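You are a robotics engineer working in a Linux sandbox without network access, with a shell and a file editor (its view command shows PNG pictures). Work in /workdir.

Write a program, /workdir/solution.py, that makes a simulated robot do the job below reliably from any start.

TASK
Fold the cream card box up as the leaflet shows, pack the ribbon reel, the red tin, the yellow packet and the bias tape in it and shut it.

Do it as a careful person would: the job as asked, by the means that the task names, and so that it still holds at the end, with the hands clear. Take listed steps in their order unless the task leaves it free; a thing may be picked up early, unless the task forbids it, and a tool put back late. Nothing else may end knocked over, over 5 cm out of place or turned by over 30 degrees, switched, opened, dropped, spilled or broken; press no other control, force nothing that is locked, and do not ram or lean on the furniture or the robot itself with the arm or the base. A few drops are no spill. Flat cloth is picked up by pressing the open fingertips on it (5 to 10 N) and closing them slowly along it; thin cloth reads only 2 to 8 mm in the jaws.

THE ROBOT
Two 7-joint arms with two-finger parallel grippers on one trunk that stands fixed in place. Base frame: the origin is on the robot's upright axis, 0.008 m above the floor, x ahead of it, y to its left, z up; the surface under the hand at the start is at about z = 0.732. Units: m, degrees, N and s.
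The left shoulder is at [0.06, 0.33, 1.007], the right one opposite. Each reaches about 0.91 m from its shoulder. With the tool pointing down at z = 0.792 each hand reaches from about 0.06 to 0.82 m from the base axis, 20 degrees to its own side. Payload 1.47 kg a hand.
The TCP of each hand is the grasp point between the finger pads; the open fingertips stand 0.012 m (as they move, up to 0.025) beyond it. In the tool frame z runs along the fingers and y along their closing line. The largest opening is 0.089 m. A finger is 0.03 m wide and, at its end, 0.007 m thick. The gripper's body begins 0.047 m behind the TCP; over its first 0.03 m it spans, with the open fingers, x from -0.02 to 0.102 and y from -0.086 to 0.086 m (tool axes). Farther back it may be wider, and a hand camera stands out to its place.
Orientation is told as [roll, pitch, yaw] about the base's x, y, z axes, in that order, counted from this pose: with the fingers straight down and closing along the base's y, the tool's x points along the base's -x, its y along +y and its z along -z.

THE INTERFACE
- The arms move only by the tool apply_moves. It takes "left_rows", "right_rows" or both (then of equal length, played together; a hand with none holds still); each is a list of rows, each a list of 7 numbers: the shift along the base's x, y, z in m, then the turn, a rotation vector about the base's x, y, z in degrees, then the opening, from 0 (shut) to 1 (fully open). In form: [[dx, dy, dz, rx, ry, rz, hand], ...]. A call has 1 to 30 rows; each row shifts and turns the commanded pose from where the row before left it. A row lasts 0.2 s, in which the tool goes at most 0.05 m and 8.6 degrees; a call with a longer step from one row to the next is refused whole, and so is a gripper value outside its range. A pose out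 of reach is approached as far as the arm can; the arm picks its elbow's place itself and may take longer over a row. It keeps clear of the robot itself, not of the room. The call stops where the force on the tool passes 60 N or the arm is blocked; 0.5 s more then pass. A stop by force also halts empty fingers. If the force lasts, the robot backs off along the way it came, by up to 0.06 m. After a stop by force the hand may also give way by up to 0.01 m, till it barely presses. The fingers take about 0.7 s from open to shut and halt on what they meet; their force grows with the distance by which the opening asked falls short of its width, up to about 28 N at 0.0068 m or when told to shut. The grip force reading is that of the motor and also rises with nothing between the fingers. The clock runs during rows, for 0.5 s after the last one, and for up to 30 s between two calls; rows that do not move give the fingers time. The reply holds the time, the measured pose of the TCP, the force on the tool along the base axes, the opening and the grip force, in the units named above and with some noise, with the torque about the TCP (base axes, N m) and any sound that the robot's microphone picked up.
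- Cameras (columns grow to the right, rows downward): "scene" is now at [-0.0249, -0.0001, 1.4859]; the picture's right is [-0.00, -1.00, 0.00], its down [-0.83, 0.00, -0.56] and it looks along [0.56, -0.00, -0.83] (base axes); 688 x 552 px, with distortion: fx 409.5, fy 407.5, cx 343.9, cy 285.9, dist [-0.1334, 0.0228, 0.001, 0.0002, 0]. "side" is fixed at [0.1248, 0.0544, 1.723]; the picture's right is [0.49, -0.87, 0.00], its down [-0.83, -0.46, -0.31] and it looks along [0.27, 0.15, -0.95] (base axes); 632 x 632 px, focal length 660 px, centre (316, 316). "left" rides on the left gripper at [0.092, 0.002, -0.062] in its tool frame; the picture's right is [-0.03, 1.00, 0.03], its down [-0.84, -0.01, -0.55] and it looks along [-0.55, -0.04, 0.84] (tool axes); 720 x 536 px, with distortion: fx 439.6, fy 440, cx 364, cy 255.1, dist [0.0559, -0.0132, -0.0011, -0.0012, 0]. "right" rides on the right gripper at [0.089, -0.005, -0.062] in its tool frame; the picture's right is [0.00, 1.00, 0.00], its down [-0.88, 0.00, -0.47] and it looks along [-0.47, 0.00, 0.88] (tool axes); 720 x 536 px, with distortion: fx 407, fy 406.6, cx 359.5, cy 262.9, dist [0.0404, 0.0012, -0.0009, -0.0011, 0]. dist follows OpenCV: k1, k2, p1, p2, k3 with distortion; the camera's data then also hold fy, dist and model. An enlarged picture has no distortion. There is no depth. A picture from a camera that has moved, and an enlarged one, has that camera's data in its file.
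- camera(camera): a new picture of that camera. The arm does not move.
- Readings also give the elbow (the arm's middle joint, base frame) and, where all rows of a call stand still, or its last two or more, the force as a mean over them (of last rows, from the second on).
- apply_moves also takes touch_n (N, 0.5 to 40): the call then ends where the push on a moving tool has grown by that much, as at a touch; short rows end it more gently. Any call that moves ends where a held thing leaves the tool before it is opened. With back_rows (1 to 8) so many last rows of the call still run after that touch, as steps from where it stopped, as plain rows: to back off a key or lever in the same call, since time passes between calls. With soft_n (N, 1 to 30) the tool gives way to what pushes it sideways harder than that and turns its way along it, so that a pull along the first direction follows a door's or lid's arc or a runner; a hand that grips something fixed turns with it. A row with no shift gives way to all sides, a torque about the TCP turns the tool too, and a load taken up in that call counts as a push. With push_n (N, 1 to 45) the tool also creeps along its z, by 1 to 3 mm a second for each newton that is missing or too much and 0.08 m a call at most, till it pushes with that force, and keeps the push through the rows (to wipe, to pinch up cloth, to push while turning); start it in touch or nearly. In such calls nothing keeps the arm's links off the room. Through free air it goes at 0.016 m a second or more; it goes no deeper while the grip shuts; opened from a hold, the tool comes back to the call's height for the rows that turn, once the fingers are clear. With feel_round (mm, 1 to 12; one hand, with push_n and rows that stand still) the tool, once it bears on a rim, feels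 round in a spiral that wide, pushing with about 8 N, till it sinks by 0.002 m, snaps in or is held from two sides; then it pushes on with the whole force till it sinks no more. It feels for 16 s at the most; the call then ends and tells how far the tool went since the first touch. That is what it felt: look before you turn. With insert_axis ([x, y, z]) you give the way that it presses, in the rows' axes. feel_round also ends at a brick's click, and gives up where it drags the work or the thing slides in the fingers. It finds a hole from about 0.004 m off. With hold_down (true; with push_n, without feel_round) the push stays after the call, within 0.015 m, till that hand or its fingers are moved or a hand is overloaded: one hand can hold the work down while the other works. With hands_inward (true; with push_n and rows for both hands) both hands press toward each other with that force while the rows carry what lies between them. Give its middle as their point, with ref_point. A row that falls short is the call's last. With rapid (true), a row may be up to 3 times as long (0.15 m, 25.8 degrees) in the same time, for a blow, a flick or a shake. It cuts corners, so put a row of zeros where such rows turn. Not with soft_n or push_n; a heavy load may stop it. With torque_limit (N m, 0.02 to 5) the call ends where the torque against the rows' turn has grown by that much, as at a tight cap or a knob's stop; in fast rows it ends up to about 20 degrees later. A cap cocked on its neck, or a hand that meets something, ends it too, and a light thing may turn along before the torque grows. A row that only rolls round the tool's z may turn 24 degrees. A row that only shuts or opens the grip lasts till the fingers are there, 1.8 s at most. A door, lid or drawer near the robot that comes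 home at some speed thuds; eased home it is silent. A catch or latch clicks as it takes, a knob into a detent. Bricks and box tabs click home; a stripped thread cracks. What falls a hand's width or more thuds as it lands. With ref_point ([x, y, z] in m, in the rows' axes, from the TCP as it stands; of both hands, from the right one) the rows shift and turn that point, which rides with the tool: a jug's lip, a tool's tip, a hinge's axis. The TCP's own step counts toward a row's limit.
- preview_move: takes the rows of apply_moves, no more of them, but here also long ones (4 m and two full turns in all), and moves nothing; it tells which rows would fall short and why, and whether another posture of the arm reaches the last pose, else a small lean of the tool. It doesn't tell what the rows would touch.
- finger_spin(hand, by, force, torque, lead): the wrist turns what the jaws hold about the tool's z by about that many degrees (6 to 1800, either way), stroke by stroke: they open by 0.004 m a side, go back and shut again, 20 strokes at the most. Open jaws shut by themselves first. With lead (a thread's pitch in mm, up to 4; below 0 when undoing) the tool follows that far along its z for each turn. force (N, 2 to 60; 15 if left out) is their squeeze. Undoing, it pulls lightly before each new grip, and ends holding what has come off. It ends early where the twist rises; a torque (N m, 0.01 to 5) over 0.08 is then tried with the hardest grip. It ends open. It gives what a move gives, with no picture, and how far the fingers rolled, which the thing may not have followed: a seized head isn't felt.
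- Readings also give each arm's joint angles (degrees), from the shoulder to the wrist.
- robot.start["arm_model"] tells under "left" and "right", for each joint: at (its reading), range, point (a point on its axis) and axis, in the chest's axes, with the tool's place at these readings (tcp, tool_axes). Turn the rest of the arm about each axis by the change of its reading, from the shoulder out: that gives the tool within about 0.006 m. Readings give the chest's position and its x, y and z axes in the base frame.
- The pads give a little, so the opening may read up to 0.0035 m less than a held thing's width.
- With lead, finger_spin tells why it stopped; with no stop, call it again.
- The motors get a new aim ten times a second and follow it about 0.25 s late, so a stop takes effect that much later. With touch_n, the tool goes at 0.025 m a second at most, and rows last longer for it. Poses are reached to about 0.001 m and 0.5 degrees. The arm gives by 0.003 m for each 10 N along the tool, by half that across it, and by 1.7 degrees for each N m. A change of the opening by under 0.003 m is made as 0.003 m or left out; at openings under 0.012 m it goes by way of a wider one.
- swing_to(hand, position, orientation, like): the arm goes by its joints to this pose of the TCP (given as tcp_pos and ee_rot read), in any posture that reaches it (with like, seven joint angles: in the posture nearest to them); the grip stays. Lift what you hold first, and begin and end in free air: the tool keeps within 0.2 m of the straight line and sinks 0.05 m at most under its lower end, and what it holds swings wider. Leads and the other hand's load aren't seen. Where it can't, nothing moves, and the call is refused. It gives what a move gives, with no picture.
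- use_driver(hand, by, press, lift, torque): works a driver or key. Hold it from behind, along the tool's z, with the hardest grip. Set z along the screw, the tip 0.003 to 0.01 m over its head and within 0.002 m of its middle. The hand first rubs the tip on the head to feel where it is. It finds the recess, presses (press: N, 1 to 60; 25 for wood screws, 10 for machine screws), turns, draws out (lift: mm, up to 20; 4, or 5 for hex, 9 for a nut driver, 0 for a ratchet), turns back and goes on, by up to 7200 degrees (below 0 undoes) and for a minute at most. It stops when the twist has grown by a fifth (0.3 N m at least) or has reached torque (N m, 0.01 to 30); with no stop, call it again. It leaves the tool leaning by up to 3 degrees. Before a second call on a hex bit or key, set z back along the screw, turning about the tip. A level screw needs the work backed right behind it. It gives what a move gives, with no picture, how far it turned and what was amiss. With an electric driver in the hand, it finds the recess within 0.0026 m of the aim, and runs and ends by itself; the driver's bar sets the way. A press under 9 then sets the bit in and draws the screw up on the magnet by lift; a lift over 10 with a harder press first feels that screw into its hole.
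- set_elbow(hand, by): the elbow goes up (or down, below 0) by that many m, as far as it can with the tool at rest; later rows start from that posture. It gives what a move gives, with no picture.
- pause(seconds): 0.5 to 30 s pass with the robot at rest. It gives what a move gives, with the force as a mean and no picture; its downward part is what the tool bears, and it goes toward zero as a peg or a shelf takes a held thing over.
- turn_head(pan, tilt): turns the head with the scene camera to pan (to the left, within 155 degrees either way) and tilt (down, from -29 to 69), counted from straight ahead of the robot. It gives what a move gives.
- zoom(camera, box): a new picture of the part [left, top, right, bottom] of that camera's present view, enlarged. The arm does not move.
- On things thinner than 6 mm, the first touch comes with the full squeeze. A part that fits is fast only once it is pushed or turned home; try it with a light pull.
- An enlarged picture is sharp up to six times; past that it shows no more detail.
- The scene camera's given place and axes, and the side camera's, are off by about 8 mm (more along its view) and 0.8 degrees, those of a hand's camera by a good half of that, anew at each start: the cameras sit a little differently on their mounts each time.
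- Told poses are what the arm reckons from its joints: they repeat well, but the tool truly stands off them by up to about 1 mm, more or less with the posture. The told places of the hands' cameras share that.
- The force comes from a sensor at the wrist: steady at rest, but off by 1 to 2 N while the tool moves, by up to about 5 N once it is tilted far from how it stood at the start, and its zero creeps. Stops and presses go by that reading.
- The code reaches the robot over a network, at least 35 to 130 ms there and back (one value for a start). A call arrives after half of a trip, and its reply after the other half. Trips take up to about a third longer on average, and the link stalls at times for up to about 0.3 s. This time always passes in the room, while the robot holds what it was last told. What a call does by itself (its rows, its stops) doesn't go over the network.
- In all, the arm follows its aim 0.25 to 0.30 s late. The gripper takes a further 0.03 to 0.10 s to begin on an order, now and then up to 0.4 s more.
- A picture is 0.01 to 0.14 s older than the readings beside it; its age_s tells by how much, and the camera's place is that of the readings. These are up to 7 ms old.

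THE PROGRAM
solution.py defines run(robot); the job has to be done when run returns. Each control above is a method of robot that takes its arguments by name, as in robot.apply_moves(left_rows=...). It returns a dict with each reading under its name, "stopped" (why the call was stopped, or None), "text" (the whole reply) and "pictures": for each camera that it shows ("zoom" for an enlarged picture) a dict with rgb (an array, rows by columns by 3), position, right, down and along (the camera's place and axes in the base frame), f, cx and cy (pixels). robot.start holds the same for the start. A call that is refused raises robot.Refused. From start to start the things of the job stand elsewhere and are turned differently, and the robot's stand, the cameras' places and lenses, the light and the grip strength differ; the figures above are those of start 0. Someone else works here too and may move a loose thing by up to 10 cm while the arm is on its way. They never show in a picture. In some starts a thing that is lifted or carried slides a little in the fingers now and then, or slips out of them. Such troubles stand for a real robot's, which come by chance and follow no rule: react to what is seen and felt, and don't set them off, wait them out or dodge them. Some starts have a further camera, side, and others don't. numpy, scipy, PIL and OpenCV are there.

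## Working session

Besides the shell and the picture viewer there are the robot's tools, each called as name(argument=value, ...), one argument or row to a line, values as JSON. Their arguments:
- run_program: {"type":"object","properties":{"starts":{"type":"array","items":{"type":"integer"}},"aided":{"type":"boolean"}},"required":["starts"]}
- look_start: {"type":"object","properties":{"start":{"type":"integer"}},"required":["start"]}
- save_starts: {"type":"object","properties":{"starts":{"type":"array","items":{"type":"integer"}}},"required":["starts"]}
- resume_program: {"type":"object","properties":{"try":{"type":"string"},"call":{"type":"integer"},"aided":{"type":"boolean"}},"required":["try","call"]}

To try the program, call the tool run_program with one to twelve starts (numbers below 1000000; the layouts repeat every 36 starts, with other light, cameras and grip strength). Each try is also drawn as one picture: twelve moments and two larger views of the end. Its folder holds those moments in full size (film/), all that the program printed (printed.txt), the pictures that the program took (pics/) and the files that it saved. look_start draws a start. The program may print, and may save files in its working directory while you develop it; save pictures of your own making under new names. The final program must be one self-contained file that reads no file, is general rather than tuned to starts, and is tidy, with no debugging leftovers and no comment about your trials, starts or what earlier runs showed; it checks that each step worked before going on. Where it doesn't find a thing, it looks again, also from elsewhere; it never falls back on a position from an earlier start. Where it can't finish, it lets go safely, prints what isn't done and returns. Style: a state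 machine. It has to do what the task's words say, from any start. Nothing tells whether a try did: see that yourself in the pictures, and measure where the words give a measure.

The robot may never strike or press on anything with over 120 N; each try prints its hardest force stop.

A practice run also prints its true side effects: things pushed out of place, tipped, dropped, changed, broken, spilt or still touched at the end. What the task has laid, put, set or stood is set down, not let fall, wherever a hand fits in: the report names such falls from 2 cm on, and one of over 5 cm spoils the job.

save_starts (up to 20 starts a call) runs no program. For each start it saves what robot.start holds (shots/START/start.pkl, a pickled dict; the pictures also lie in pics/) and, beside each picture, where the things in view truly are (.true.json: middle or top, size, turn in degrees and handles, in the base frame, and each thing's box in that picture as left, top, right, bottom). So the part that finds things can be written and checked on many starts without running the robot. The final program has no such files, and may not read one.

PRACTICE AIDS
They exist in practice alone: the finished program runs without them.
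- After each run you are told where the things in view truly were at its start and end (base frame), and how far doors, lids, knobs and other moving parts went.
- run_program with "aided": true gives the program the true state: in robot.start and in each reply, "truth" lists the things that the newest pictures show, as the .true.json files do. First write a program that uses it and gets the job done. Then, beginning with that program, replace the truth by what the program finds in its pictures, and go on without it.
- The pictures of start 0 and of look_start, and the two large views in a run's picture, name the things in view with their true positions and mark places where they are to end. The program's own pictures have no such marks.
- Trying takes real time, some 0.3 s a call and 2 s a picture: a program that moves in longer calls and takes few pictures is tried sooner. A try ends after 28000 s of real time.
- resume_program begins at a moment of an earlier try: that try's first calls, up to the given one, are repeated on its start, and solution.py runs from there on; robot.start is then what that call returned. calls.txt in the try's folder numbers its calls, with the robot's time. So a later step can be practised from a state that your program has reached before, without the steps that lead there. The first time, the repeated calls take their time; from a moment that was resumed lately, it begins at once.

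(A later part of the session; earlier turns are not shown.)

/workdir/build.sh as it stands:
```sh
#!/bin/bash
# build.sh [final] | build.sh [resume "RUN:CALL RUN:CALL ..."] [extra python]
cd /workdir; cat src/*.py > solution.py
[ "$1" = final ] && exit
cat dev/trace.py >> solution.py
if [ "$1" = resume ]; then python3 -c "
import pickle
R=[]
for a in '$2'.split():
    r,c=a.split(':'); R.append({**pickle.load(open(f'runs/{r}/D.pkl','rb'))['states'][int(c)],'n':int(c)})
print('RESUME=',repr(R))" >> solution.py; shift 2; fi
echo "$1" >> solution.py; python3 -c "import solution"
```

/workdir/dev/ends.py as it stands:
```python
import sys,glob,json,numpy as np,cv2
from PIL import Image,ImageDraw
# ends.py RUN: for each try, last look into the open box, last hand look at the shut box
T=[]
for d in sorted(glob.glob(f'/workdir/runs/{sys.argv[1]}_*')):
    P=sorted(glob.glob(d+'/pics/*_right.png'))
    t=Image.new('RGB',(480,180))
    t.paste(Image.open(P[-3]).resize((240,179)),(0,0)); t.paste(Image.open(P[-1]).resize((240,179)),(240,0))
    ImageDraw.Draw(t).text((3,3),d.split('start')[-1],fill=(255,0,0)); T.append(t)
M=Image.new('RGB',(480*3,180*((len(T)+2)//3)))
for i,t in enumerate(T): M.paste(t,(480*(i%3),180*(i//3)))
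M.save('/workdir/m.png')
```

run_program(
  starts=[1120,1121,1122,1123,1124,1125,1126,1127,1128,1129,1130,1131],
)

```text
start 1120: the program ran to its end; ended at 747 s after 346 calls; force stops 0; side effects: none; picture: runs/165_start1120/film.png
truly, at the start (base frame, m): cream card box middle [0.502, -0.019, 0.733], turned 2.0 degrees; ribbon reel middle [0.605, -0.275, 0.741], turned -10.0 degrees; cream card box inside top [0.502, -0.017, 0.734], turned 2.0 degrees; red tin middle [0.314, -0.262, 0.741], turned 177.0 degrees; yellow packet middle [0.453, -0.263, 0.739], turned -9.0 degrees; bias tape middle [0.384, -0.227, 0.74], turned -83.0 degrees; cream card box right side middle [0.615, -0.016, 0.733], turned to -0.0 degrees (shut 90.0, open 0.0); cream card box back wall middle [0.499, 0.089, 0.733], turned to -0.0 degrees (shut 90.0, open 0.0); cream card box front wall middle [0.505, -0.127, 0.733], turned to -0.0 degrees (shut 90.0, open 0.0); cream card box left side middle [0.389, -0.022, 0.733], turned to -0.0 degrees (shut 90.0, open 0.0); cream card box right back ear middle [0.612, 0.092, 0.733], turned to 0.0 degrees (shut 90.0, open 0.0); cream card box wall top middle [0.506, -0.157, 0.733], turned to -0.0 degrees (shut 90.0, open 0.0); cream card box right front ear middle [0.618, -0.123, 0.733], turned to -0.0 degrees (shut 90.0, open 0.0); leaflet middle [0.761, 0.079, 0.864], turned -95.0 degrees; cream card box left back ear middle [0.386, 0.085, 0.733], turned to 0.0 degrees (shut 90.0, open 0.0); cream card box left front ear middle [0.392, -0.13, 0.733], turned to -0.0 degrees (shut 90.0, open 0.0)
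truly, at the end (base frame, m): cream card box middle [0.481, -0.017, 0.733], turned 6.0 degrees; ribbon reel middle [0.51, 0.019, 0.744], turned -4.0 degrees; cream card box inside top [0.481, -0.015, 0.734], turned 6.0 degrees; red tin middle [0.441, 0.017, 0.744], turned 171.0 degrees; yellow packet middle [0.52, -0.043, 0.742], turned -84.0 degrees; bias tape middle [0.444, -0.046, 0.743], turned -85.0 degrees
truly, parts that move: cream card box right side turns from 90 (shut) to 0 (open) degrees: -0 at the start, -0 to 152.6 on the way, 91.2 at the end; cream card box back wall turns from 90 (shut) to 0 (open) degrees: -0 at the start, -0.1 to 90.5 on the way, 87 at the end; cream card box front wall turns from 90 (shut) to 0 (open) degrees: -0 at the start, -0 to 90.7 on the way, 89.5 at the end; cream card box left side turns from 90 (shut) to 0 (open) degrees: -0 at the start, -0 to 147.6 on the way, 89.4 at the end; cream card box right back ear turns from 90 (shut) to 0 (open) degrees: 0 at the start, -50.6 to 172 on the way, 89.5 at the end; cream card box wall top turns from 90 (shut) to 0 (open) degrees: -0 at the start, -0 to 84.3 on the way, 83.1 at the end; cream card box right front ear turns from 90 (shut) to 0 (open) degrees: -0 at the start, -50.6 to 172 on the way, 89.6 at the end; cream card box left back ear turns from 90 (shut) to 0 (open) degrees: 0 at the start, -31.3 to 172 on the way, 89.4 at the end
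The box is folded, packed and shut.

start 1121: the program ran to its end; ended at 766 s after 368 calls; force stops 0; side effects: none; picture: runs/165_start1121/film.png
truly, at the start (base frame, m): cream card box middle [0.464, 0.263, 0.748], turned -12.0 degrees; ribbon reel middle [0.316, -0.016, 0.757], turned 151.0 degrees; cream card box inside top [0.464, 0.265, 0.75], turned -12.0 degrees; red tin middle [0.324, -0.182, 0.755], turned 160.0 degrees; yellow packet middle [0.595, -0.064, 0.755], turned -143.0 degrees; bias tape middle [0.481, -0.071, 0.756], turned 122.0 degrees; cream card box front wall middle [0.441, 0.157, 0.748], turned to -0.0 degrees (shut 90.0, open 0.0); cream card box wall top middle [0.435, 0.128, 0.748], turned to -0.0 degrees (shut 90.0, open 0.0); cream card box left front ear middle [0.331, 0.182, 0.748], turned to -0.0 degrees (shut 90.0, open 0.0); cream card box left side middle [0.353, 0.287, 0.748], turned to -0.0 degrees (shut 90.0, open 0.0); cream card box inner wall middle [0.428, 0.099, 0.748], turned to -0.0 degrees (shut 90.0, open 0.0); cream card box right front ear middle [0.552, 0.134, 0.748], turned to -0.0 degrees (shut 90.0, open 0.0); cream card box right side middle [0.574, 0.239, 0.748], turned to -0.0 degrees (shut 90.0, open 0.0); cream card box back wall middle [0.487, 0.369, 0.748], turned to -0.0 degrees (shut 90.0, open 0.0); cream card box left back ear middle [0.376, 0.392, 0.748], turned to 0.0 degrees (shut 90.0, open 0.0); cream card box right back ear middle [0.597, 0.344, 0.748], turned to 0.0 degrees (shut 90.0, open 0.0)
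truly, at the end (base frame, m): cream card box middle [0.45, 0.034, 0.748], turned 6.0 degrees; ribbon reel middle [0.478, 0.068, 0.76], turned 82.0 degrees; cream card box inside top [0.45, 0.035, 0.75], turned 6.0 degrees; red tin middle [0.411, 0.068, 0.758], turned 136.0 degrees; yellow packet middle [0.49, 0.004, 0.758], turned -84.0 degrees; bias tape middle [0.414, 0.003, 0.759], turned 96.0 degrees
truly, parts that move: cream card box front wall turns from 90 (shut) to 0 (open) degrees: -0 at the start, -0 to 90.7 on the way, 89.5 at the end; cream card box wall top turns from 90 (shut) to 0 (open) degrees: -0 at the start, -0 to 83.2 on the way, 80.5 at the end; cream card box left front ear turns from 90 (shut) to 0 (open) degrees: -0 at the start, -34.5 to 171.9 on the way, 89.6 at the end; cream card box left side turns from 90 (shut) to 0 (open) degrees: -0 at the start, -0 to 148.4 on the way, 89.7 at the end; cream card box inner wall turns from 90 (shut) to 0 (open) degrees: -0 at the start, -0 to 134.2 on the way, 98.6 at the end; cream card box right front ear turns from 90 (shut) to 0 (open) degrees: -0 at the start, -48.5 to 172 on the way, 89.6 at the end; cream card box right side turns from 90 (shut) to 0 (open) degrees: -0 at the start, -0 to 152 on the way, 90.7 at the end; cream card box back wall turns from 90 (shut) to 0 (open) degrees: -0 at the start, -0.1 to 90.5 on the way, 87.1 at the end
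The box is folded, packed and shut.

start 1122: the program ran to its end; ended at 754 s after 365 calls; force stops 0; side effects: none; picture: runs/165_start1122/film.png
truly, at the start (base frame, m): cream card box middle [0.394, 0.188, 0.741], turned -4.0 degrees; ribbon reel middle [0.331, -0.076, 0.75], turned -47.0 degrees; cream card box inside top [0.394, 0.19, 0.742], turned -4.0 degrees; red tin middle [0.33, -0.177, 0.748], turned 158.0 degrees; yellow packet middle [0.458, -0.093, 0.748], turned 175.0 degrees; bias tape middle [0.451, -0.176, 0.748], turned 94.0 degrees; cream card box right side middle [0.507, 0.18, 0.741], turned to -0.0 degrees (shut 90.0, open 0.0); cream card box back wall middle [0.401, 0.296, 0.741], turned to -0.0 degrees (shut 90.0, open 0.0); cream card box right back ear middle [0.514, 0.288, 0.741], turned to 0.0 degrees (shut 90.0, open 0.0); leaflet middle [0.674, 0.13, 0.872], turned -92.0 degrees; cream card box inner wall middle [0.383, 0.021, 0.741], turned to -0.0 degrees (shut 90.0, open 0.0); cream card box front wall middle [0.387, 0.08, 0.741], turned to -0.0 degrees (shut 90.0, open 0.0); cream card box right front ear middle [0.499, 0.073, 0.741], turned to -0.0 degrees (shut 90.0, open 0.0); cream card box left side middle [0.281, 0.196, 0.741], turned to -0.0 degrees (shut 90.0, open 0.0); cream card box left back ear middle [0.288, 0.303, 0.741], turned to 0.0 degrees (shut 90.0, open 0.0); cream card box wall top middle [0.385, 0.05, 0.741], turned to -0.0 degrees (shut 90.0, open 0.0)
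truly, at the end (base frame, m): cream card box middle [0.41, 0.04, 0.741], turned 0.0 degrees; ribbon reel middle [0.443, 0.073, 0.753], turned -92.0 degrees; cream card box inside top [0.41, 0.042, 0.742], turned 0.0 degrees; red tin middle [0.376, 0.078, 0.751], turned 128.0 degrees; yellow packet middle [0.448, 0.01, 0.751], turned 90.0 degrees; bias tape middle [0.372, 0.015, 0.751], turned 90.0 degrees; cream card box left back ear middle [0.353, 0.118, 0.767], turned to 89.5 degrees (shut 90.0, open 0.0); cream card box back wall middle [0.41, 0.123, 0.767], turned to 87.6 degrees (shut 90.0, open 0.0)
truly, parts that move: cream card box right side turns from 90 (shut) to 0 (open) degrees: -0 at the start, -0 to 150.6 on the way, 90.6 at the end; cream card box back wall turns from 90 (shut) to 0 (open) degrees: -0 at the start, -0.1 to 90.5 on the way, 87.6 at the end; cream card box right back ear turns from 90 (shut) to 0 (open) degrees: 0 at the start, -43.3 to 172 on the way, 89.5 at the end; cream card box inner wall turns from 90 (shut) to 0 (open) degrees: -0 at the start, -0 to 135.5 on the way, 99.5 at the end; cream card box front wall turns from 90 (shut) to 0 (open) degrees: -0 at the start, -0 to 90.7 on the way, 89.6 at the end; cream card box right front ear turns from 90 (shut) to 0 (open) degrees: -0 at the start, -43.3 to 172 on the way, 89.6 at the end; cream card box left side turns from 90 (shut) to 0 (open) degrees: -0 at the start, -0 to 149.5 on the way, 90.6 at the end; cream card box left back ear turns from 90 (shut) to 0 (open) degrees: 0 at the start, -39.3 to 170.8 on the way, 89.5 at the end
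The box is folded, packed and shut.

start 1123: the program ran to its end; ended at 704 s after 325 calls; force stops 0; side effects: none; picture: runs/165_start1123/film.png
truly, at the start (base frame, m): cream card box middle [0.411, 0.047, 0.746], turned -9.0 degrees; ribbon reel middle [0.554, -0.153, 0.754], turned 48.0 degrees; cream card box inside top [0.411, 0.049, 0.748], turned -9.0 degrees; red tin middle [0.506, -0.214, 0.753], turned 31.0 degrees; yellow packet middle [0.315, -0.202, 0.753], turned 135.0 degrees; bias tape middle [0.406, -0.251, 0.753], turned 6.0 degrees; cream card box right side middle [0.522, 0.029, 0.746], turned to -0.0 degrees (shut 90.0, open 0.0); cream card box back wall middle [0.428, 0.154, 0.746], turned to -0.0 degrees (shut 90.0, open 0.0); cream card box right back ear middle [0.539, 0.135, 0.746], turned to 0.0 degrees (shut 90.0, open 0.0); cream card box front wall middle [0.393, -0.06, 0.746], turned to -0.0 degrees (shut 90.0, open 0.0); cream card box right front ear middle [0.505, -0.077, 0.746], turned to -0.0 degrees (shut 90.0, open 0.0); cream card box left side middle [0.299, 0.065, 0.746], turned to -0.0 degrees (shut 90.0, open 0.0); cream card box wall top middle [0.389, -0.089, 0.746], turned to -0.0 degrees (shut 90.0, open 0.0); cream card box left back ear middle [0.316, 0.172, 0.746], turned to 0.0 degrees (shut 90.0, open 0.0); cream card box inner wall middle [0.384, -0.118, 0.746], turned to -0.0 degrees (shut 90.0, open 0.0); cream card box lid middle [0.445, 0.256, 0.746], turned to 0.0 degrees (shut 90.0, open 0.0)
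truly, at the end (base frame, m): cream card box middle [0.413, 0.051, 0.746], turned 0.0 degrees; ribbon reel middle [0.444, 0.082, 0.757], turned 33.0 degrees; cream card box inside top [0.413, 0.053, 0.748], turned 0.0 degrees; red tin middle [0.379, 0.09, 0.756], turned 13.0 degrees; yellow packet middle [0.45, 0.02, 0.756], turned 90.0 degrees; bias tape middle [0.375, 0.021, 0.756], turned -90.0 degrees; cream card box left back ear middle [0.355, 0.129, 0.773], turned to 89.5 degrees (shut 90.0, open 0.0); cream card box back wall middle [0.412, 0.134, 0.773], turned to 87.7 degrees (shut 90.0, open 0.0)
truly, parts that move: cream card box right side turns from 90 (shut) to 0 (open) degrees: -0 at the start, -0 to 150 on the way, 89.7 at the end; cream card box back wall turns from 90 (shut) to 0 (open) degrees: -0 at the start, -0.3 to 90.5 on the way, 87.7 at the end; cream card box right back ear turns from 90 (shut) to 0 (open) degrees: 0 at the start, -40.6 to 172 on the way, 89.4 at the end; cream card box front wall turns from 90 (shut) to 0 (open) degrees: -0 at the start, -0 to 90.8 on the way, 89.5 at the end; cream card box right front ear turns from 90 (shut) to 0 (open) degrees: -0 at the start, -40.7 to 171.1 on the way, 89.6 at the end; cream card box left side turns from 90 (shut) to 0 (open) degrees: -0 at the start, -0.2 to 150.1 on the way, 89.7 at the end; cream card box wall top turns from 90 (shut) to 0 (open) degrees: -0 at the start, -0 to 87.8 on the way, 86.5 at the end; cream card box left back ear turns from 90 (shut) to 0 (open) degrees: 0 at the start, -41.7 to 172 on the way, 89.5 at the end
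The box is folded, packed and shut.

start 1124: the program ran to its end; ended at 766 s after 356 calls; force stops 0; side effects: none; picture: runs/165_start1124/film.png
truly, at the start (base frame, m): cream card box middle [0.396, 0.174, 0.74], turned 20.0 degrees; ribbon reel middle [0.407, -0.15, 0.749], turned -112.0 degrees; cream card box inside top [0.395, 0.176, 0.742], turned 20.0 degrees; red tin middle [0.336, -0.099, 0.748], turned -46.0 degrees; yellow packet middle [0.502, -0.064, 0.747], turned 27.0 degrees; bias tape middle [0.26, -0.172, 0.747], turned -15.0 degrees; cream card box right side middle [0.502, 0.213, 0.74], turned to -0.0 degrees (shut 90.0, open 0.0); cream card box right front ear middle [0.539, 0.111, 0.74], turned to -0.0 degrees (shut 90.0, open 0.0); cream card box right back ear middle [0.465, 0.314, 0.74], turned to 0.0 degrees (shut 90.0, open 0.0); leaflet middle [0.76, 0.134, 0.871], turned -98.0 degrees; cream card box front wall middle [0.433, 0.072, 0.74], turned to -0.0 degrees (shut 90.0, open 0.0); cream card box back wall middle [0.359, 0.276, 0.74], turned to -0.0 degrees (shut 90.0, open 0.0); cream card box wall top middle [0.443, 0.044, 0.74], turned to -0.0 degrees (shut 90.0, open 0.0); cream card box inner wall middle [0.453, 0.016, 0.74], turned to -0.0 degrees (shut 90.0, open 0.0); cream card box right lid wing middle [0.419, 0.411, 0.74], turned to 0.0 degrees (shut 90.0, open 0.0); cream card box left side middle [0.289, 0.136, 0.74], turned to -0.0 degrees (shut 90.0, open 0.0)
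truly, at the end (base frame, m): cream card box middle [0.38, 0.052, 0.74], turned -10.0 degrees; ribbon reel middle [0.414, 0.071, 0.752], turned 105.0 degrees; cream card box inside top [0.38, 0.054, 0.742], turned -10.0 degrees; red tin middle [0.353, 0.095, 0.751], turned -100.0 degrees; yellow packet middle [0.411, 0.013, 0.75], turned -100.0 degrees; bias tape middle [0.337, 0.031, 0.75], turned -99.0 degrees; cream card box left back ear middle [0.337, 0.139, 0.767], turned to 89.5 degrees (shut 90.0, open 0.0); cream card box back wall middle [0.394, 0.134, 0.767], turned to 87.7 degrees (shut 90.0, open 0.0)
truly, parts that move: cream card box right side turns from 90 (shut) to 0 (open) degrees: -0 at the start, -0 to 149.5 on the way, 89.6 at the end; cream card box right front ear turns from 90 (shut) to 0 (open) degrees: -0 at the start, -39 to 172 on the way, 89.6 at the end; cream card box right back ear turns from 90 (shut) to 0 (open) degrees: 0 at the start, -39 to 172 on the way, 89.4 at the end; cream card box front wall turns from 90 (shut) to 0 (open) degrees: -0 at the start, -0 to 90.6 on the way, 89.5 at the end; cream card box back wall turns from 90 (shut) to 0 (open) degrees: -0 at the start, -0.1 to 90.5 on the way, 87.7 at the end; cream card box wall top turns from 90 (shut) to 0 (open) degrees: -0 at the start, -0 to 86.8 on the way, 83.7 at the end; cream card box inner wall turns from 90 (shut) to 0 (open) degrees: -0 at the start, -0 to 125.3 on the way, 95.4 at the end; cream card box right lid wing turns from 90 (shut) to 0 (open) degrees: 0 at the start, 0 to 155.3 on the way, 91.9 at the end
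Setback in packing the items: the move was stopped: stopped in row 10 (right hand): the held thing left the tool; the commanded pose is now the measured one.
The box is folded, packed and shut.

start 1125: the program ran to its end; ended at 667 s after 314 calls; force stops 0; side effects: none; picture: runs/165_start1125/film.png
truly, at the start (base frame, m): cream card box middle [0.403, 0.151, 0.738], turned 9.0 degrees; ribbon reel middle [0.43, -0.174, 0.747], turned -75.0 degrees; cream card box inside top [0.403, 0.153, 0.74], turned 9.0 degrees; red tin middle [0.583, -0.06, 0.747], turned -113.0 degrees; yellow packet middle [0.489, -0.13, 0.746], turned -64.0 degrees; bias tape middle [0.669, -0.028, 0.746], turned 67.0 degrees; cream card box back wall middle [0.387, 0.258, 0.738], turned to -0.0 degrees (shut 90.0, open 0.0); cream card box right side middle [0.515, 0.168, 0.738], turned to -0.0 degrees (shut 90.0, open 0.0); cream card box right back ear middle [0.499, 0.275, 0.738], turned to 0.0 degrees (shut 90.0, open 0.0); cream card box left side middle [0.291, 0.134, 0.738], turned to -0.0 degrees (shut 90.0, open 0.0); cream card box left back ear middle [0.275, 0.241, 0.738], turned to 0.0 degrees (shut 90.0, open 0.0); cream card box front wall middle [0.419, 0.044, 0.738], turned to -0.0 degrees (shut 90.0, open 0.0); cream card box lid middle [0.371, 0.36, 0.738], turned to 0.0 degrees (shut 90.0, open 0.0); cream card box right front ear middle [0.531, 0.062, 0.738], turned to -0.0 degrees (shut 90.0, open 0.0); cream card box right lid wing middle [0.472, 0.379, 0.738], turned to 0.0 degrees (shut 90.0, open 0.0); cream card box wall top middle [0.424, 0.015, 0.738], turned to -0.0 degrees (shut 90.0, open 0.0)
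truly, at the end (base frame, m): cream card box middle [0.431, 0.04, 0.738], turned 4.0 degrees; ribbon reel middle [0.46, 0.074, 0.75], turned -147.0 degrees; cream card box inside top [0.431, 0.042, 0.74], turned 4.0 degrees; red tin middle [0.395, 0.078, 0.75], turned -139.0 degrees; yellow packet middle [0.471, 0.015, 0.749], turned -86.0 degrees; bias tape middle [0.395, 0.014, 0.749], turned 93.0 degrees; cream card box left back ear middle [0.369, 0.115, 0.765], turned to 89.5 degrees (shut 90.0, open 0.0)
truly, parts that move: cream card box back wall turns from 90 (shut) to 0 (open) degrees: -0 at the start, -0.1 to 90.6 on the way, 87.2 at the end; cream card box right side turns from 90 (shut) to 0 (open) degrees: -0 at the start, -0 to 151.2 on the way, 90.8 at the end; cream card box right back ear turns from 90 (shut) to 0 (open) degrees: 0 at the start, -45.6 to 172 on the way, 90.7 at the end; cream card box left side turns from 90 (shut) to 0 (open) degrees: -0 at the start, -0 to 146.9 on the way, 89.3 at the end; cream card box left back ear turns from 90 (shut) to 0 (open) degrees: 0 at the start, -27.9 to 172 on the way, 89.5 at the end; cream card box front wall turns from 90 (shut) to 0 (open) degrees: -0 at the start, -0 to 90.8 on the way, 89.5 at the end; cream card box lid turns from 90 (shut) to 0 (open) degrees: 0 at the start, -0.2 to 92.7 on the way, 92.7 at the end; cream card box right front ear turns from 90 (shut) to 0 (open) degrees: -0 at the start, -45.7 to 172 on the way, 89.6 at the end
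The box is folded, packed and shut.

start 1126: the program ran to its end; ended at 749 s after 359 calls; force stops 0; side effects: none; picture: runs/165_start1126/film.png
truly, at the start (base frame, m): cream card box middle [0.545, 0.136, 0.747], turned 18.0 degrees; ribbon reel middle [0.525, -0.153, 0.756], turned -79.0 degrees; cream card box inside top [0.545, 0.137, 0.748], turned 18.0 degrees; red tin middle [0.72, -0.007, 0.754], turned 127.0 degrees; yellow packet middle [0.461, -0.083, 0.754], turned 128.0 degrees; bias tape middle [0.592, -0.175, 0.755], turned -145.0 degrees; cream card box left back ear middle [0.404, 0.202, 0.747], turned to 0.0 degrees (shut 90.0, open 0.0); cream card box left side middle [0.438, 0.1, 0.747], turned to -0.0 degrees (shut 90.0, open 0.0); cream card box back wall middle [0.511, 0.238, 0.747], turned to -0.0 degrees (shut 90.0, open 0.0); cream card box left lid wing middle [0.381, 0.307, 0.747], turned to 0.0 degrees (shut 90.0, open 0.0); cream card box lid middle [0.479, 0.336, 0.747], turned to 0.0 degrees (shut 90.0, open 0.0); cream card box left front ear middle [0.472, -0.002, 0.747], turned to -0.0 degrees (shut 90.0, open 0.0); cream card box front wall middle [0.58, 0.033, 0.747], turned to -0.0 degrees (shut 90.0, open 0.0); cream card box right back ear middle [0.619, 0.273, 0.747], turned to 0.0 degrees (shut 90.0, open 0.0); cream card box right side middle [0.653, 0.171, 0.747], turned to -0.0 degrees (shut 90.0, open 0.0); cream card box wall top middle [0.589, 0.005, 0.747], turned to -0.0 degrees (shut 90.0, open 0.0)
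truly, at the end (base frame, m): cream card box middle [0.463, 0.019, 0.747], turned 4.0 degrees; ribbon reel middle [0.49, 0.051, 0.759], turned -90.0 degrees; cream card box inside top [0.463, 0.021, 0.748], turned 4.0 degrees; red tin middle [0.425, 0.055, 0.757], turned 117.0 degrees; yellow packet middle [0.503, -0.011, 0.757], turned 94.0 degrees; bias tape middle [0.425, -0.011, 0.758], turned 94.0 degrees
truly, parts that move: cream card box left back ear turns from 90 (shut) to 0 (open) degrees: 0 at the start, -27.9 to 171.4 on the way, 89.4 at the end; cream card box left side turns from 90 (shut) to 0 (open) degrees: -0 at the start, -0 to 146.6 on the way, 89.4 at the end; cream card box back wall turns from 90 (shut) to 0 (open) degrees: -0 at the start, -0.1 to 90.5 on the way, 87.2 at the end; cream card box left lid wing turns from 90 (shut) to 0 (open) degrees: 0 at the start, 0 to 154.9 on the way, 91.6 at the end; cream card box lid turns from 90 (shut) to 0 (open) degrees: 0 at the start, 0 to 93.1 on the way, 93.1 at the end; cream card box left front ear turns from 90 (shut) to 0 (open) degrees: -0 at the start, -27.9 to 172 on the way, 89.6 at the end; cream card box front wall turns from 90 (shut) to 0 (open) degrees: -0 at the start, -0 to 90.6 on the way, 89.5 at the end; cream card box right back ear turns from 90 (shut) to 0 (open) degrees: 0 at the start, -29.9 to 172 on the way, 89.4 at the end
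The box is folded, packed and shut.

start 1127: the program ran to its end; ended at 774 s after 369 calls; force stops 0; side effects: none; picture: runs/165_start1127/film.png
truly, at the start (base frame, m): cream card box middle [0.48, 0.096, 0.751], turned 33.0 degrees; ribbon reel middle [0.357, -0.079, 0.76], turned -11.0 degrees; cream card box inside top [0.48, 0.098, 0.753], turned 33.0 degrees; red tin middle [0.463, -0.21, 0.759], turned -109.0 degrees; yellow packet middle [0.689, -0.202, 0.759], turned 84.0 degrees; bias tape middle [0.55, -0.136, 0.759], turned -163.0 degrees; cream card box back wall middle [0.422, 0.187, 0.751], turned to -0.0 degrees (shut 90.0, open 0.0); cream card box left back ear middle [0.327, 0.126, 0.751], turned to 0.0 degrees (shut 90.0, open 0.0); cream card box lid middle [0.367, 0.274, 0.751], turned to 0.0 degrees (shut 90.0, open 0.0); cream card box left front ear middle [0.443, -0.055, 0.751], turned to -0.0 degrees (shut 90.0, open 0.0); cream card box right back ear middle [0.518, 0.248, 0.751], turned to 0.0 degrees (shut 90.0, open 0.0); cream card box left side middle [0.385, 0.035, 0.751], turned to -0.0 degrees (shut 90.0, open 0.0); cream card box right side middle [0.576, 0.157, 0.751], turned to -0.0 degrees (shut 90.0, open 0.0); cream card box left lid wing middle [0.279, 0.222, 0.751], turned to 0.0 degrees (shut 90.0, open 0.0); cream card box right lid wing middle [0.451, 0.332, 0.751], turned to 0.0 degrees (shut 90.0, open 0.0); cream card box inner wall middle [0.571, -0.045, 0.751], turned to -0.0 degrees (shut 90.0, open 0.0)
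truly, at the end (base frame, m): cream card box middle [0.492, 0.034, 0.751], turned 14.0 degrees; ribbon reel middle [0.512, 0.072, 0.763], turned -57.0 degrees; cream card box inside top [0.491, 0.036, 0.753], turned 14.0 degrees; red tin middle [0.446, 0.062, 0.762], turned -110.0 degrees; yellow packet middle [0.533, 0.015, 0.762], turned 104.0 degrees; bias tape middle [0.459, -0.001, 0.762], turned 105.0 degrees
truly, parts that move: cream card box back wall turns from 90 (shut) to 0 (open) degrees: -0 at the start, -0.1 to 90.5 on the way, 87.2 at the end; cream card box left back ear turns from 90 (shut) to 0 (open) degrees: 0 at the start, -27.9 to 172 on the way, 89.4 at the end; cream card box lid turns from 90 (shut) to 0 (open) degrees: 0 at the start, 0 to 92.9 on the way, 92.9 at the end; cream card box left front ear turns from 90 (shut) to 0 (open) degrees: -0 at the start, -27.9 to 172 on the way, 89.6 at the end; cream card box right back ear turns from 90 (shut) to 0 (open) degrees: 0 at the start, -35.8 to 171.9 on the way, 89.4 at the end; cream card box left side turns from 90 (shut) to 0 (open) degrees: -0 at the start, -0 to 146.8 on the way, 89.4 at the end; cream card box right side turns from 90 (shut) to 0 (open) degrees: -0 at the start, -0 to 148.8 on the way, 89.4 at the end; cream card box left lid wing turns from 90 (shut) to 0 (open) degrees: 0 at the start, 0 to 155 on the way, 91.8 at the end
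The box is folded, packed and shut.

start 1128: the program ran to its end; ended at 686 s after 336 calls; force stops 0; side effects: none; picture: runs/165_start1128/film.png
truly, at the start (base frame, m): cream card box middle [0.416, 0.115, 0.733], turned -1.0 degrees; ribbon reel middle [0.551, -0.164, 0.741], turned -68.0 degrees; cream card box inside top [0.416, 0.117, 0.734], turned -1.0 degrees; red tin middle [0.431, -0.237, 0.74], turned -45.0 degrees; yellow packet middle [0.578, -0.232, 0.74], turned -11.0 degrees; bias tape middle [0.377, -0.128, 0.74], turned 127.0 degrees; leaflet middle [0.707, 0.089, 0.864], turned -92.0 degrees; cream card box right side middle [0.529, 0.113, 0.733], turned to -0.0 degrees (shut 90.0, open 0.0); cream card box right back ear middle [0.531, 0.221, 0.733], turned to 0.0 degrees (shut 90.0, open 0.0); cream card box right front ear middle [0.527, 0.006, 0.733], turned to -0.0 degrees (shut 90.0, open 0.0); cream card box right lid wing middle [0.523, 0.328, 0.733], turned to 0.0 degrees (shut 90.0, open 0.0); cream card box back wall middle [0.418, 0.224, 0.733], turned to -0.0 degrees (shut 90.0, open 0.0); cream card box front wall middle [0.414, 0.007, 0.733], turned to -0.0 degrees (shut 90.0, open 0.0); cream card box lid middle [0.42, 0.327, 0.733], turned to 0.0 degrees (shut 90.0, open 0.0); cream card box wall top middle [0.413, -0.023, 0.733], turned to -0.0 degrees (shut 90.0, open 0.0); cream card box inner wall middle [0.413, -0.052, 0.733], turned to -0.0 degrees (shut 90.0, open 0.0)
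truly, at the end (base frame, m): cream card box middle [0.431, 0.039, 0.733], turned 5.0 degrees; ribbon reel middle [0.459, 0.074, 0.744], turned -77.0 degrees; cream card box inside top [0.431, 0.041, 0.734], turned 5.0 degrees; red tin middle [0.393, 0.074, 0.743], turned -54.0 degrees; yellow packet middle [0.471, 0.013, 0.743], turned -84.0 degrees; bias tape middle [0.395, 0.01, 0.743], turned 96.0 degrees
truly, parts that move: cream card box right side turns from 90 (shut) to 0 (open) degrees: -0 at the start, -0 to 152.3 on the way, 90.8 at the end; cream card box right back ear turns from 90 (shut) to 0 (open) degrees: 0 at the start, -49.5 to 172 on the way, 89.5 at the end; cream card box right front ear turns from 90 (shut) to 0 (open) degrees: -0 at the start, -49.5 to 171.6 on the way, 89.6 at the end; cream card box right lid wing turns from 90 (shut) to 0 (open) degrees: 0 at the start, 0 to 156 on the way, 91.7 at the end; cream card box back wall turns from 90 (shut) to 0 (open) degrees: -0 at the start, -0.1 to 90.5 on the way, 87 at the end; cream card box front wall turns from 90 (shut) to 0 (open) degrees: -0 at the start, -0 to 90.6 on the way, 89.5 at the end; cream card box lid turns from 90 (shut) to 0 (open) degrees: 0 at the start, 0 to 92.9 on the way, 92.9 at the end; cream card box wall top turns from 90 (shut) to 0 (open) degrees: -0 at the start, -0.4 to 83.7 on the way, 81.1 at the end
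The box is folded, packed and shut.

start 1129: the program ran to its end; ended at 851 s after 418 calls; force stops 0; side effects: none; picture: runs/165_start1129/film.png
truly, at the start (base frame, m): cream card box middle [0.578, 0.169, 0.751], turned 0.0 degrees; ribbon reel middle [0.514, -0.053, 0.759], turned 133.0 degrees; cream card box inside top [0.578, 0.17, 0.752], turned 0.0 degrees; red tin middle [0.542, -0.157, 0.758], turned -121.0 degrees; yellow packet middle [0.651, -0.151, 0.757], turned 148.0 degrees; bias tape middle [0.764, -0.071, 0.758], turned -150.0 degrees; cream card box left side middle [0.465, 0.168, 0.751], turned to -0.0 degrees (shut 90.0, open 0.0); cream card box left back ear middle [0.464, 0.276, 0.751], turned to 0.0 degrees (shut 90.0, open 0.0); cream card box left front ear middle [0.465, 0.061, 0.751], turned to -0.0 degrees (shut 90.0, open 0.0); cream card box back wall middle [0.577, 0.277, 0.751], turned to 0.0 degrees (shut 90.0, open 0.0); cream card box front wall middle [0.578, 0.06, 0.751], turned to -0.0 degrees (shut 90.0, open 0.0); cream card box left lid wing middle [0.474, 0.383, 0.751], turned to 0.0 degrees (shut 90.0, open 0.0); cream card box wall top middle [0.578, 0.031, 0.751], turned to -0.0 degrees (shut 90.0, open 0.0); cream card box inner wall middle [0.579, 0.001, 0.751], turned to -0.0 degrees (shut 90.0, open 0.0); cream card box lid middle [0.577, 0.38, 0.751], turned to 0.0 degrees (shut 90.0, open 0.0); cream card box right side middle [0.691, 0.169, 0.751], turned to -0.0 degrees (shut 90.0, open 0.0)
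truly, at the end (base frame, m): cream card box middle [0.542, -0.047, 0.751], turned 5.0 degrees; ribbon reel middle [0.572, -0.013, 0.762], turned 122.0 degrees; cream card box inside top [0.542, -0.045, 0.752], turned 5.0 degrees; red tin middle [0.504, -0.011, 0.761], turned -131.0 degrees; yellow packet middle [0.583, -0.075, 0.76], turned 95.0 degrees; bias tape middle [0.506, -0.076, 0.761], turned -84.0 degrees
truly, parts that move: cream card box left side turns from 90 (shut) to 0 (open) degrees: -0 at the start, -0.2 to 149.3 on the way, 89.9 at the end; cream card box left back ear turns from 90 (shut) to 0 (open) degrees: 0 at the start, -38.5 to 172 on the way, 89.4 at the end; cream card box left front ear turns from 90 (shut) to 0 (open) degrees: -0 at the start, -38.6 to 172 on the way, 89.6 at the end; cream card box back wall turns from 90 (shut) to 0 (open) degrees: 0 at the start, -0.1 to 90.5 on the way, 87.1 at the end; cream card box front wall turns from 90 (shut) to 0 (open) degrees: -0 at the start, -0 to 90.8 on the way, 89.5 at the end; cream card box left lid wing turns from 90 (shut) to 0 (open) degrees: 0 at the start, 0 to 155.5 on the way, 91.7 at the end; cream card box wall top turns from 90 (shut) to 0 (open) degrees: -0 at the start, -0 to 88.1 on the way, 84.8 at the end; cream card box inner wall turns from 90 (shut) to 0 (open) degrees: -0 at the start, -0 to 128.3 on the way, 94.4 at the end
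The box is folded, packed and shut.

start 1130: the program ran to its end; ended at 749 s after 362 calls; force stops 0; side effects: none; picture: runs/165_start1130/film.png
truly, at the start (base frame, m): cream card box middle [0.379, 0.04, 0.745], turned -4.0 degrees; ribbon reel middle [0.339, -0.177, 0.754], turned -12.0 degrees; cream card box inside top [0.379, 0.042, 0.747], turned -4.0 degrees; red tin middle [0.275, -0.179, 0.752], turned 4.0 degrees; yellow packet middle [0.422, -0.215, 0.752], turned 149.0 degrees; bias tape middle [0.573, 0.026, 0.753], turned 80.0 degrees; cream card box back wall middle [0.387, 0.148, 0.745], turned to -0.0 degrees (shut 90.0, open 0.0); cream card box right back ear middle [0.5, 0.139, 0.745], turned to 0.0 degrees (shut 90.0, open 0.0); cream card box inner wall middle [0.367, -0.127, 0.745], turned to -0.0 degrees (shut 90.0, open 0.0); cream card box right front ear middle [0.484, -0.075, 0.745], turned to -0.0 degrees (shut 90.0, open 0.0); cream card box right side middle [0.492, 0.032, 0.745], turned to -0.0 degrees (shut 90.0, open 0.0); cream card box right lid wing middle [0.497, 0.247, 0.745], turned to 0.0 degrees (shut 90.0, open 0.0); cream card box lid middle [0.394, 0.251, 0.745], turned to 0.0 degrees (shut 90.0, open 0.0); cream card box wall top middle [0.369, -0.098, 0.745], turned to -0.0 degrees (shut 90.0, open 0.0); cream card box left back ear middle [0.274, 0.156, 0.745], turned to 0.0 degrees (shut 90.0, open 0.0); cream card box front wall middle [0.371, -0.068, 0.745], turned to -0.0 degrees (shut 90.0, open 0.0)
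truly, at the end (base frame, m): cream card box middle [0.409, 0.002, 0.745], turned 5.0 degrees; ribbon reel middle [0.435, 0.036, 0.757], turned -21.0 degrees; cream card box inside top [0.409, 0.003, 0.747], turned 5.0 degrees; red tin middle [0.371, 0.036, 0.755], turned 9.0 degrees; yellow packet middle [0.449, -0.025, 0.755], turned 96.0 degrees; bias tape middle [0.374, -0.027, 0.756], turned 95.0 degrees
truly, parts that move: cream card box back wall turns from 90 (shut) to 0 (open) degrees: -0 at the start, -0.1 to 90.5 on the way, 87.1 at the end; cream card box right back ear turns from 90 (shut) to 0 (open) degrees: 0 at the start, -53.7 to 172 on the way, 89.5 at the end; cream card box inner wall turns from 90 (shut) to 0 (open) degrees: -0 at the start, -0 to 127.8 on the way, 95.5 at the end; cream card box right front ear turns from 90 (shut) to 0 (open) degrees: -0 at the start, -53.8 to 171.8 on the way, 89.6 at the end; cream card box right side turns from 90 (shut) to 0 (open) degrees: -0 at the start, -0 to 153.4 on the way, 91.3 at the end; cream card box right lid wing turns from 90 (shut) to 0 (open) degrees: 0 at the start, 0 to 154.5 on the way, 90.9 at the end; cream card box lid turns from 90 (shut) to 0 (open) degrees: 0 at the start, 0 to 93 on the way, 93 at the end; cream card box wall top turns from 90 (shut) to 0 (open) degrees: -0 at the start, -0 to 87.1 on the way, 83.7 at the end
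The box is folded, packed and shut.

start 1131: the program ran to its end; ended at 323 s after 125 calls; force stops 0; side effects: none; picture: runs/165_start1131/film.png
truly, at the start (base frame, m): cream card box middle [0.582, 0.198, 0.732], turned -53.0 degrees; ribbon reel middle [0.544, -0.199, 0.74], turned 164.0 degrees; cream card box inside top [0.584, 0.199, 0.733], turned -53.0 degrees; red tin middle [0.499, -0.072, 0.739], turned -31.0 degrees; yellow packet middle [0.357, -0.051, 0.739], turned 69.0 degrees; bias tape middle [0.399, -0.133, 0.739], turned -180.0 degrees; cream card box left front ear middle [0.428, 0.223, 0.732], turned to -0.0 degrees (shut 90.0, open 0.0); cream card box wall top middle [0.472, 0.115, 0.732], turned to -0.0 degrees (shut 90.0, open 0.0); cream card box front wall middle [0.496, 0.133, 0.732], turned to -0.0 degrees (shut 90.0, open 0.0); cream card box inner wall middle [0.449, 0.097, 0.732], turned to -0.0 degrees (shut 90.0, open 0.0); cream card box left side middle [0.514, 0.288, 0.732], turned to -0.0 degrees (shut 90.0, open 0.0); cream card box right front ear middle [0.565, 0.043, 0.732], turned to -0.0 degrees (shut 90.0, open 0.0); cream card box left back ear middle [0.6, 0.353, 0.732], turned to 0.0 degrees (shut 90.0, open 0.0); cream card box right side middle [0.651, 0.108, 0.732], turned to -0.0 degrees (shut 90.0, open 0.0); cream card box back wall middle [0.669, 0.263, 0.732], turned to -0.0 degrees (shut 90.0, open 0.0)
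truly, at the end (base frame, m): cream card box middle [0.57, 0.156, 0.732], turned -45.0 degrees; ribbon reel middle [0.544, -0.199, 0.74], turned 164.0 degrees; cream card box inside top [0.571, 0.158, 0.733], turned -45.0 degrees; red tin middle [0.466, -0.216, 0.739], turned -31.0 degrees; yellow packet middle [0.357, -0.051, 0.739], turned 69.0 degrees; bias tape middle [0.399, -0.133, 0.739], turned -180.0 degrees; cream card box left back ear middle [0.567, 0.312, 0.732], turned to 0.5 degrees (shut 90.0, open 0.0); cream card box left front ear middle [0.414, 0.161, 0.732], turned to 0.0 degrees (shut 90.0, open 0.0); cream card box wall top middle [0.472, 0.059, 0.732], turned to -0.0 degrees (shut 90.0, open 0.0); cream card box inner wall middle [0.451, 0.039, 0.732], turned to -0.0 degrees (shut 90.0, open 0.0); cream card box left lid wing middle [0.65, 0.38, 0.732], turned to 0.0 degrees (shut 90.0, open 0.0); cream card box front wall middle [0.493, 0.08, 0.732], turned to 0.0 degrees (shut 90.0, open 0.0); cream card box left side middle [0.49, 0.237, 0.732], turned to 0.0 degrees (shut 90.0, open 0.0); cream card box back wall middle [0.647, 0.233, 0.732], turned to -0.0 degrees (shut 90.0, open 0.0); cream card box lid middle [0.72, 0.305, 0.732], turned to 0.0 degrees (shut 90.0, open 0.0); cream card box right front ear middle [0.573, 0.0, 0.732], turned to 0.0 degrees (shut 90.0, open 0.0)
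truly, parts that move: cream card box left front ear turns from 90 (shut) to 0 (open) degrees: -0 at the start, -0 to -0 on the way, 0 at the end; cream card box wall top turns from 90 (shut) to 0 (open) degrees: -0 at the start, -0 to -0 on the way, -0 at the end; cream card box front wall turns from 90 (shut) to 0 (open) degrees: -0 at the start, -0 to -0 on the way, 0 at the end; cream card box inner wall turns from 90 (shut) to 0 (open) degrees: -0 at the start, -0 to -0 on the way, -0 at the end; cream card box left side turns from 90 (shut) to 0 (open) degrees: -0 at the start, -0 to -0 on the way, 0 at the end; cream card box right front ear turns from 90 (shut) to 0 (open) degrees: -0 at the start, -0 to -0 on the way, 0 at the end; cream card box left back ear turns from 90 (shut) to 0 (open) degrees: 0 at the start, 0 to 1.3 on the way, 0.5 at the end; cream card box right side turns from 90 (shut) to 0 (open) degrees: -0 at the start, -0 to -0 on the way, 0 at the end
Setback in laying the blank within reach: the blank is not between the pads.
Setback in laying the blank within reach: the blank is not between the pads.
Setback in laying the blank within reach: the blank is not between the pads.
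Setback in laying the blank within reach: the blank is not between the pads.
Setback in laying the blank within reach: the blank is not between the pads.
Not done: laying the blank within reach; folding up the sides; folding in the back ears; folding in the front ears; folding up the front wall; rolling the inner wall into its slots; bringing the lid within reach; folding up the lid's wings; folding up the lid's flap; folding up the back wall and the lid; packing the items; shutting the lid.
```

```bash
cd /workdir && R=$(ls runs | tail -1 | cut -c1-3); for d in runs/${R}_*; do echo "${d: -4}: $(tr '\n' '|' < $d/printed.txt | sed 's/Setback in //g' | cut -c1-420)"; done; python3 dev/ends.py $R
```

```text
1120: The box is folded, packed and shut.|
1121: The box is folded, packed and shut.|
1122: The box is folded, packed and shut.|
1123: The box is folded, packed and shut.|
1124: packing the items: the move was stopped: stopped in row 10 (right hand): the held thing left the tool; the commanded pose is now the measured one.|The box is folded, packed and shut.|
1125: The box is folded, packed and shut.|
1126: The box is folded, packed and shut.|
1127: The box is folded, packed and shut.|
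1128: The box is folded, packed and shut.|
1129: The box is folded, packed and shut.|
1130: The box is folded, packed and shut.|
1131: laying the blank within reach: the blank is not between the pads.|laying the blank within reach: the blank is not between the pads.|laying the blank within reach: the blank is not between the pads.|laying the blank within reach: the blank is not between the pads.|laying the blank within reach: the blank is not between the pads.|Not done: laying the blank within reach; folding up the sides; folding in the back ears; f
```

View /workdir/m.png

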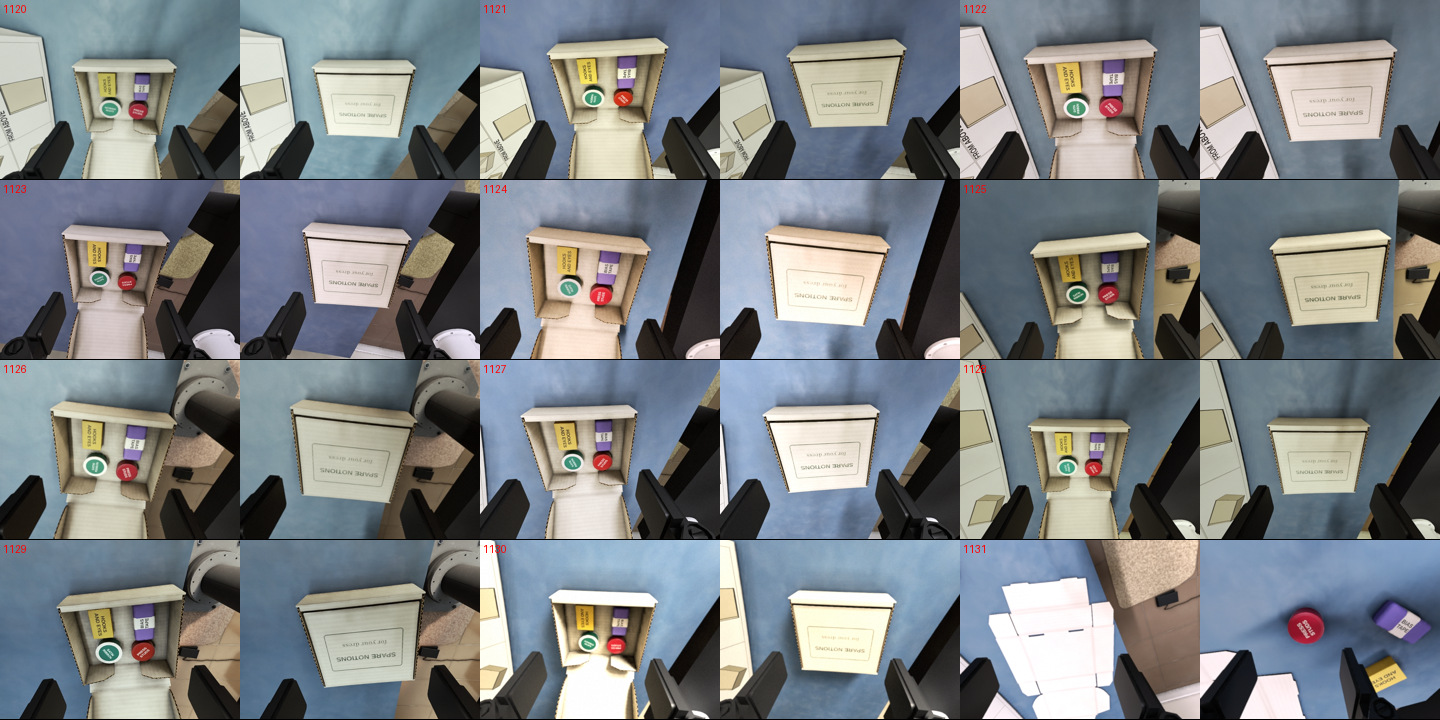

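```bash
cd /workdir; ./build.sh "STOP='sides'; FINE=0.5"
```

```text
(no output)
```

run_program(
  starts=[1131],
  aided=true,
)

```text
start 1131: the program ran to its end; ended at 324 s after 126 calls; force stops 0; side effects: none; picture: runs/166_start1131/film.png
truly, at the start (base frame, m): cream card box middle [0.582, 0.198, 0.732], turned -53.0 degrees; ribbon reel middle [0.544, -0.199, 0.74], turned 164.0 degrees; cream card box inside top [0.584, 0.199, 0.733], turned -53.0 degrees; red tin middle [0.499, -0.072, 0.739], turned -31.0 degrees; yellow packet middle [0.357, -0.051, 0.739], turned 69.0 degrees; bias tape middle [0.399, -0.133, 0.739], turned -180.0 degrees; cream card box left front ear middle [0.428, 0.223, 0.732], turned to -0.0 degrees (shut 90.0, open 0.0); cream card box wall top middle [0.472, 0.115, 0.732], turned to -0.0 degrees (shut 90.0, open 0.0); cream card box front wall middle [0.496, 0.133, 0.732], turned to -0.0 degrees (shut 90.0, open 0.0); cream card box inner wall middle [0.449, 0.097, 0.732], turned to -0.0 degrees (shut 90.0, open 0.0); cream card box left side middle [0.514, 0.288, 0.732], turned to -0.0 degrees (shut 90.0, open 0.0); cream card box right front ear middle [0.565, 0.043, 0.732], turned to -0.0 degrees (shut 90.0, open 0.0); cream card box left back ear middle [0.6, 0.353, 0.732], turned to 0.0 degrees (shut 90.0, open 0.0); cream card box right side middle [0.651, 0.108, 0.732], turned to -0.0 degrees (shut 90.0, open 0.0); cream card box back wall middle [0.669, 0.263, 0.732], turned to -0.0 degrees (shut 90.0, open 0.0)
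truly, at the end (base frame, m): cream card box middle [0.571, 0.163, 0.732], turned -46.0 degrees; ribbon reel middle [0.544, -0.199, 0.74], turned 164.0 degrees; cream card box inside top [0.573, 0.164, 0.733], turned -46.0 degrees; red tin middle [0.466, -0.215, 0.739], turned -32.0 degrees; yellow packet middle [0.357, -0.051, 0.739], turned 69.0 degrees; bias tape middle [0.399, -0.133, 0.739], turned -180.0 degrees; cream card box left back ear middle [0.57, 0.319, 0.732], turned to 0.4 degrees (shut 90.0, open 0.0); cream card box left front ear middle [0.416, 0.169, 0.732], turned to 0.0 degrees (shut 90.0, open 0.0); cream card box inner wall middle [0.451, 0.046, 0.732], turned to -0.0 degrees (shut 90.0, open 0.0); cream card box wall top middle [0.472, 0.066, 0.732], turned to -0.0 degrees (shut 90.0, open 0.0); cream card box left lid wing middle [0.654, 0.386, 0.732], turned to 0.0 degrees (shut 90.0, open 0.0); cream card box front wall middle [0.494, 0.087, 0.732], turned to 0.0 degrees (shut 90.0, open 0.0); cream card box left side middle [0.493, 0.244, 0.732], turned to 0.0 degrees (shut 90.0, open 0.0); cream card box back wall middle [0.649, 0.238, 0.732], turned to -0.0 degrees (shut 90.0, open 0.0); cream card box lid middle [0.723, 0.31, 0.732], turned to 0.0 degrees (shut 90.0, open 0.0); cream card box right front ear middle [0.573, 0.007, 0.732], turned to 0.0 degrees (shut 90.0, open 0.0)
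truly, parts that move: cream card box left front ear turns from 90 (shut) to 0 (open) degrees: -0 at the start, -0 to -0 on the way, 0 at the end; cream card box wall top turns from 90 (shut) to 0 (open) degrees: -0 at the start, -0 to -0 on the way, -0 at the end; cream card box front wall turns from 90 (shut) to 0 (open) degrees: -0 at the start, -0 to -0 on the way, 0 at the end; cream card box inner wall turns from 90 (shut) to 0 (open) degrees: -0 at the start, -0 to -0 on the way, -0 at the end; cream card box left side turns from 90 (shut) to 0 (open) degrees: -0 at the start, -0 to 0.1 on the way, 0 at the end; cream card box right front ear turns from 90 (shut) to 0 (open) degrees: -0 at the start, -0 to -0 on the way, 0 at the end; cream card box left back ear turns from 90 (shut) to 0 (open) degrees: 0 at the start, 0 to 0.8 on the way, 0.4 at the end; cream card box right side turns from 90 (shut) to 0 (open) degrees: -0 at the start, -0 to -0 on the way, 0 at the end
```

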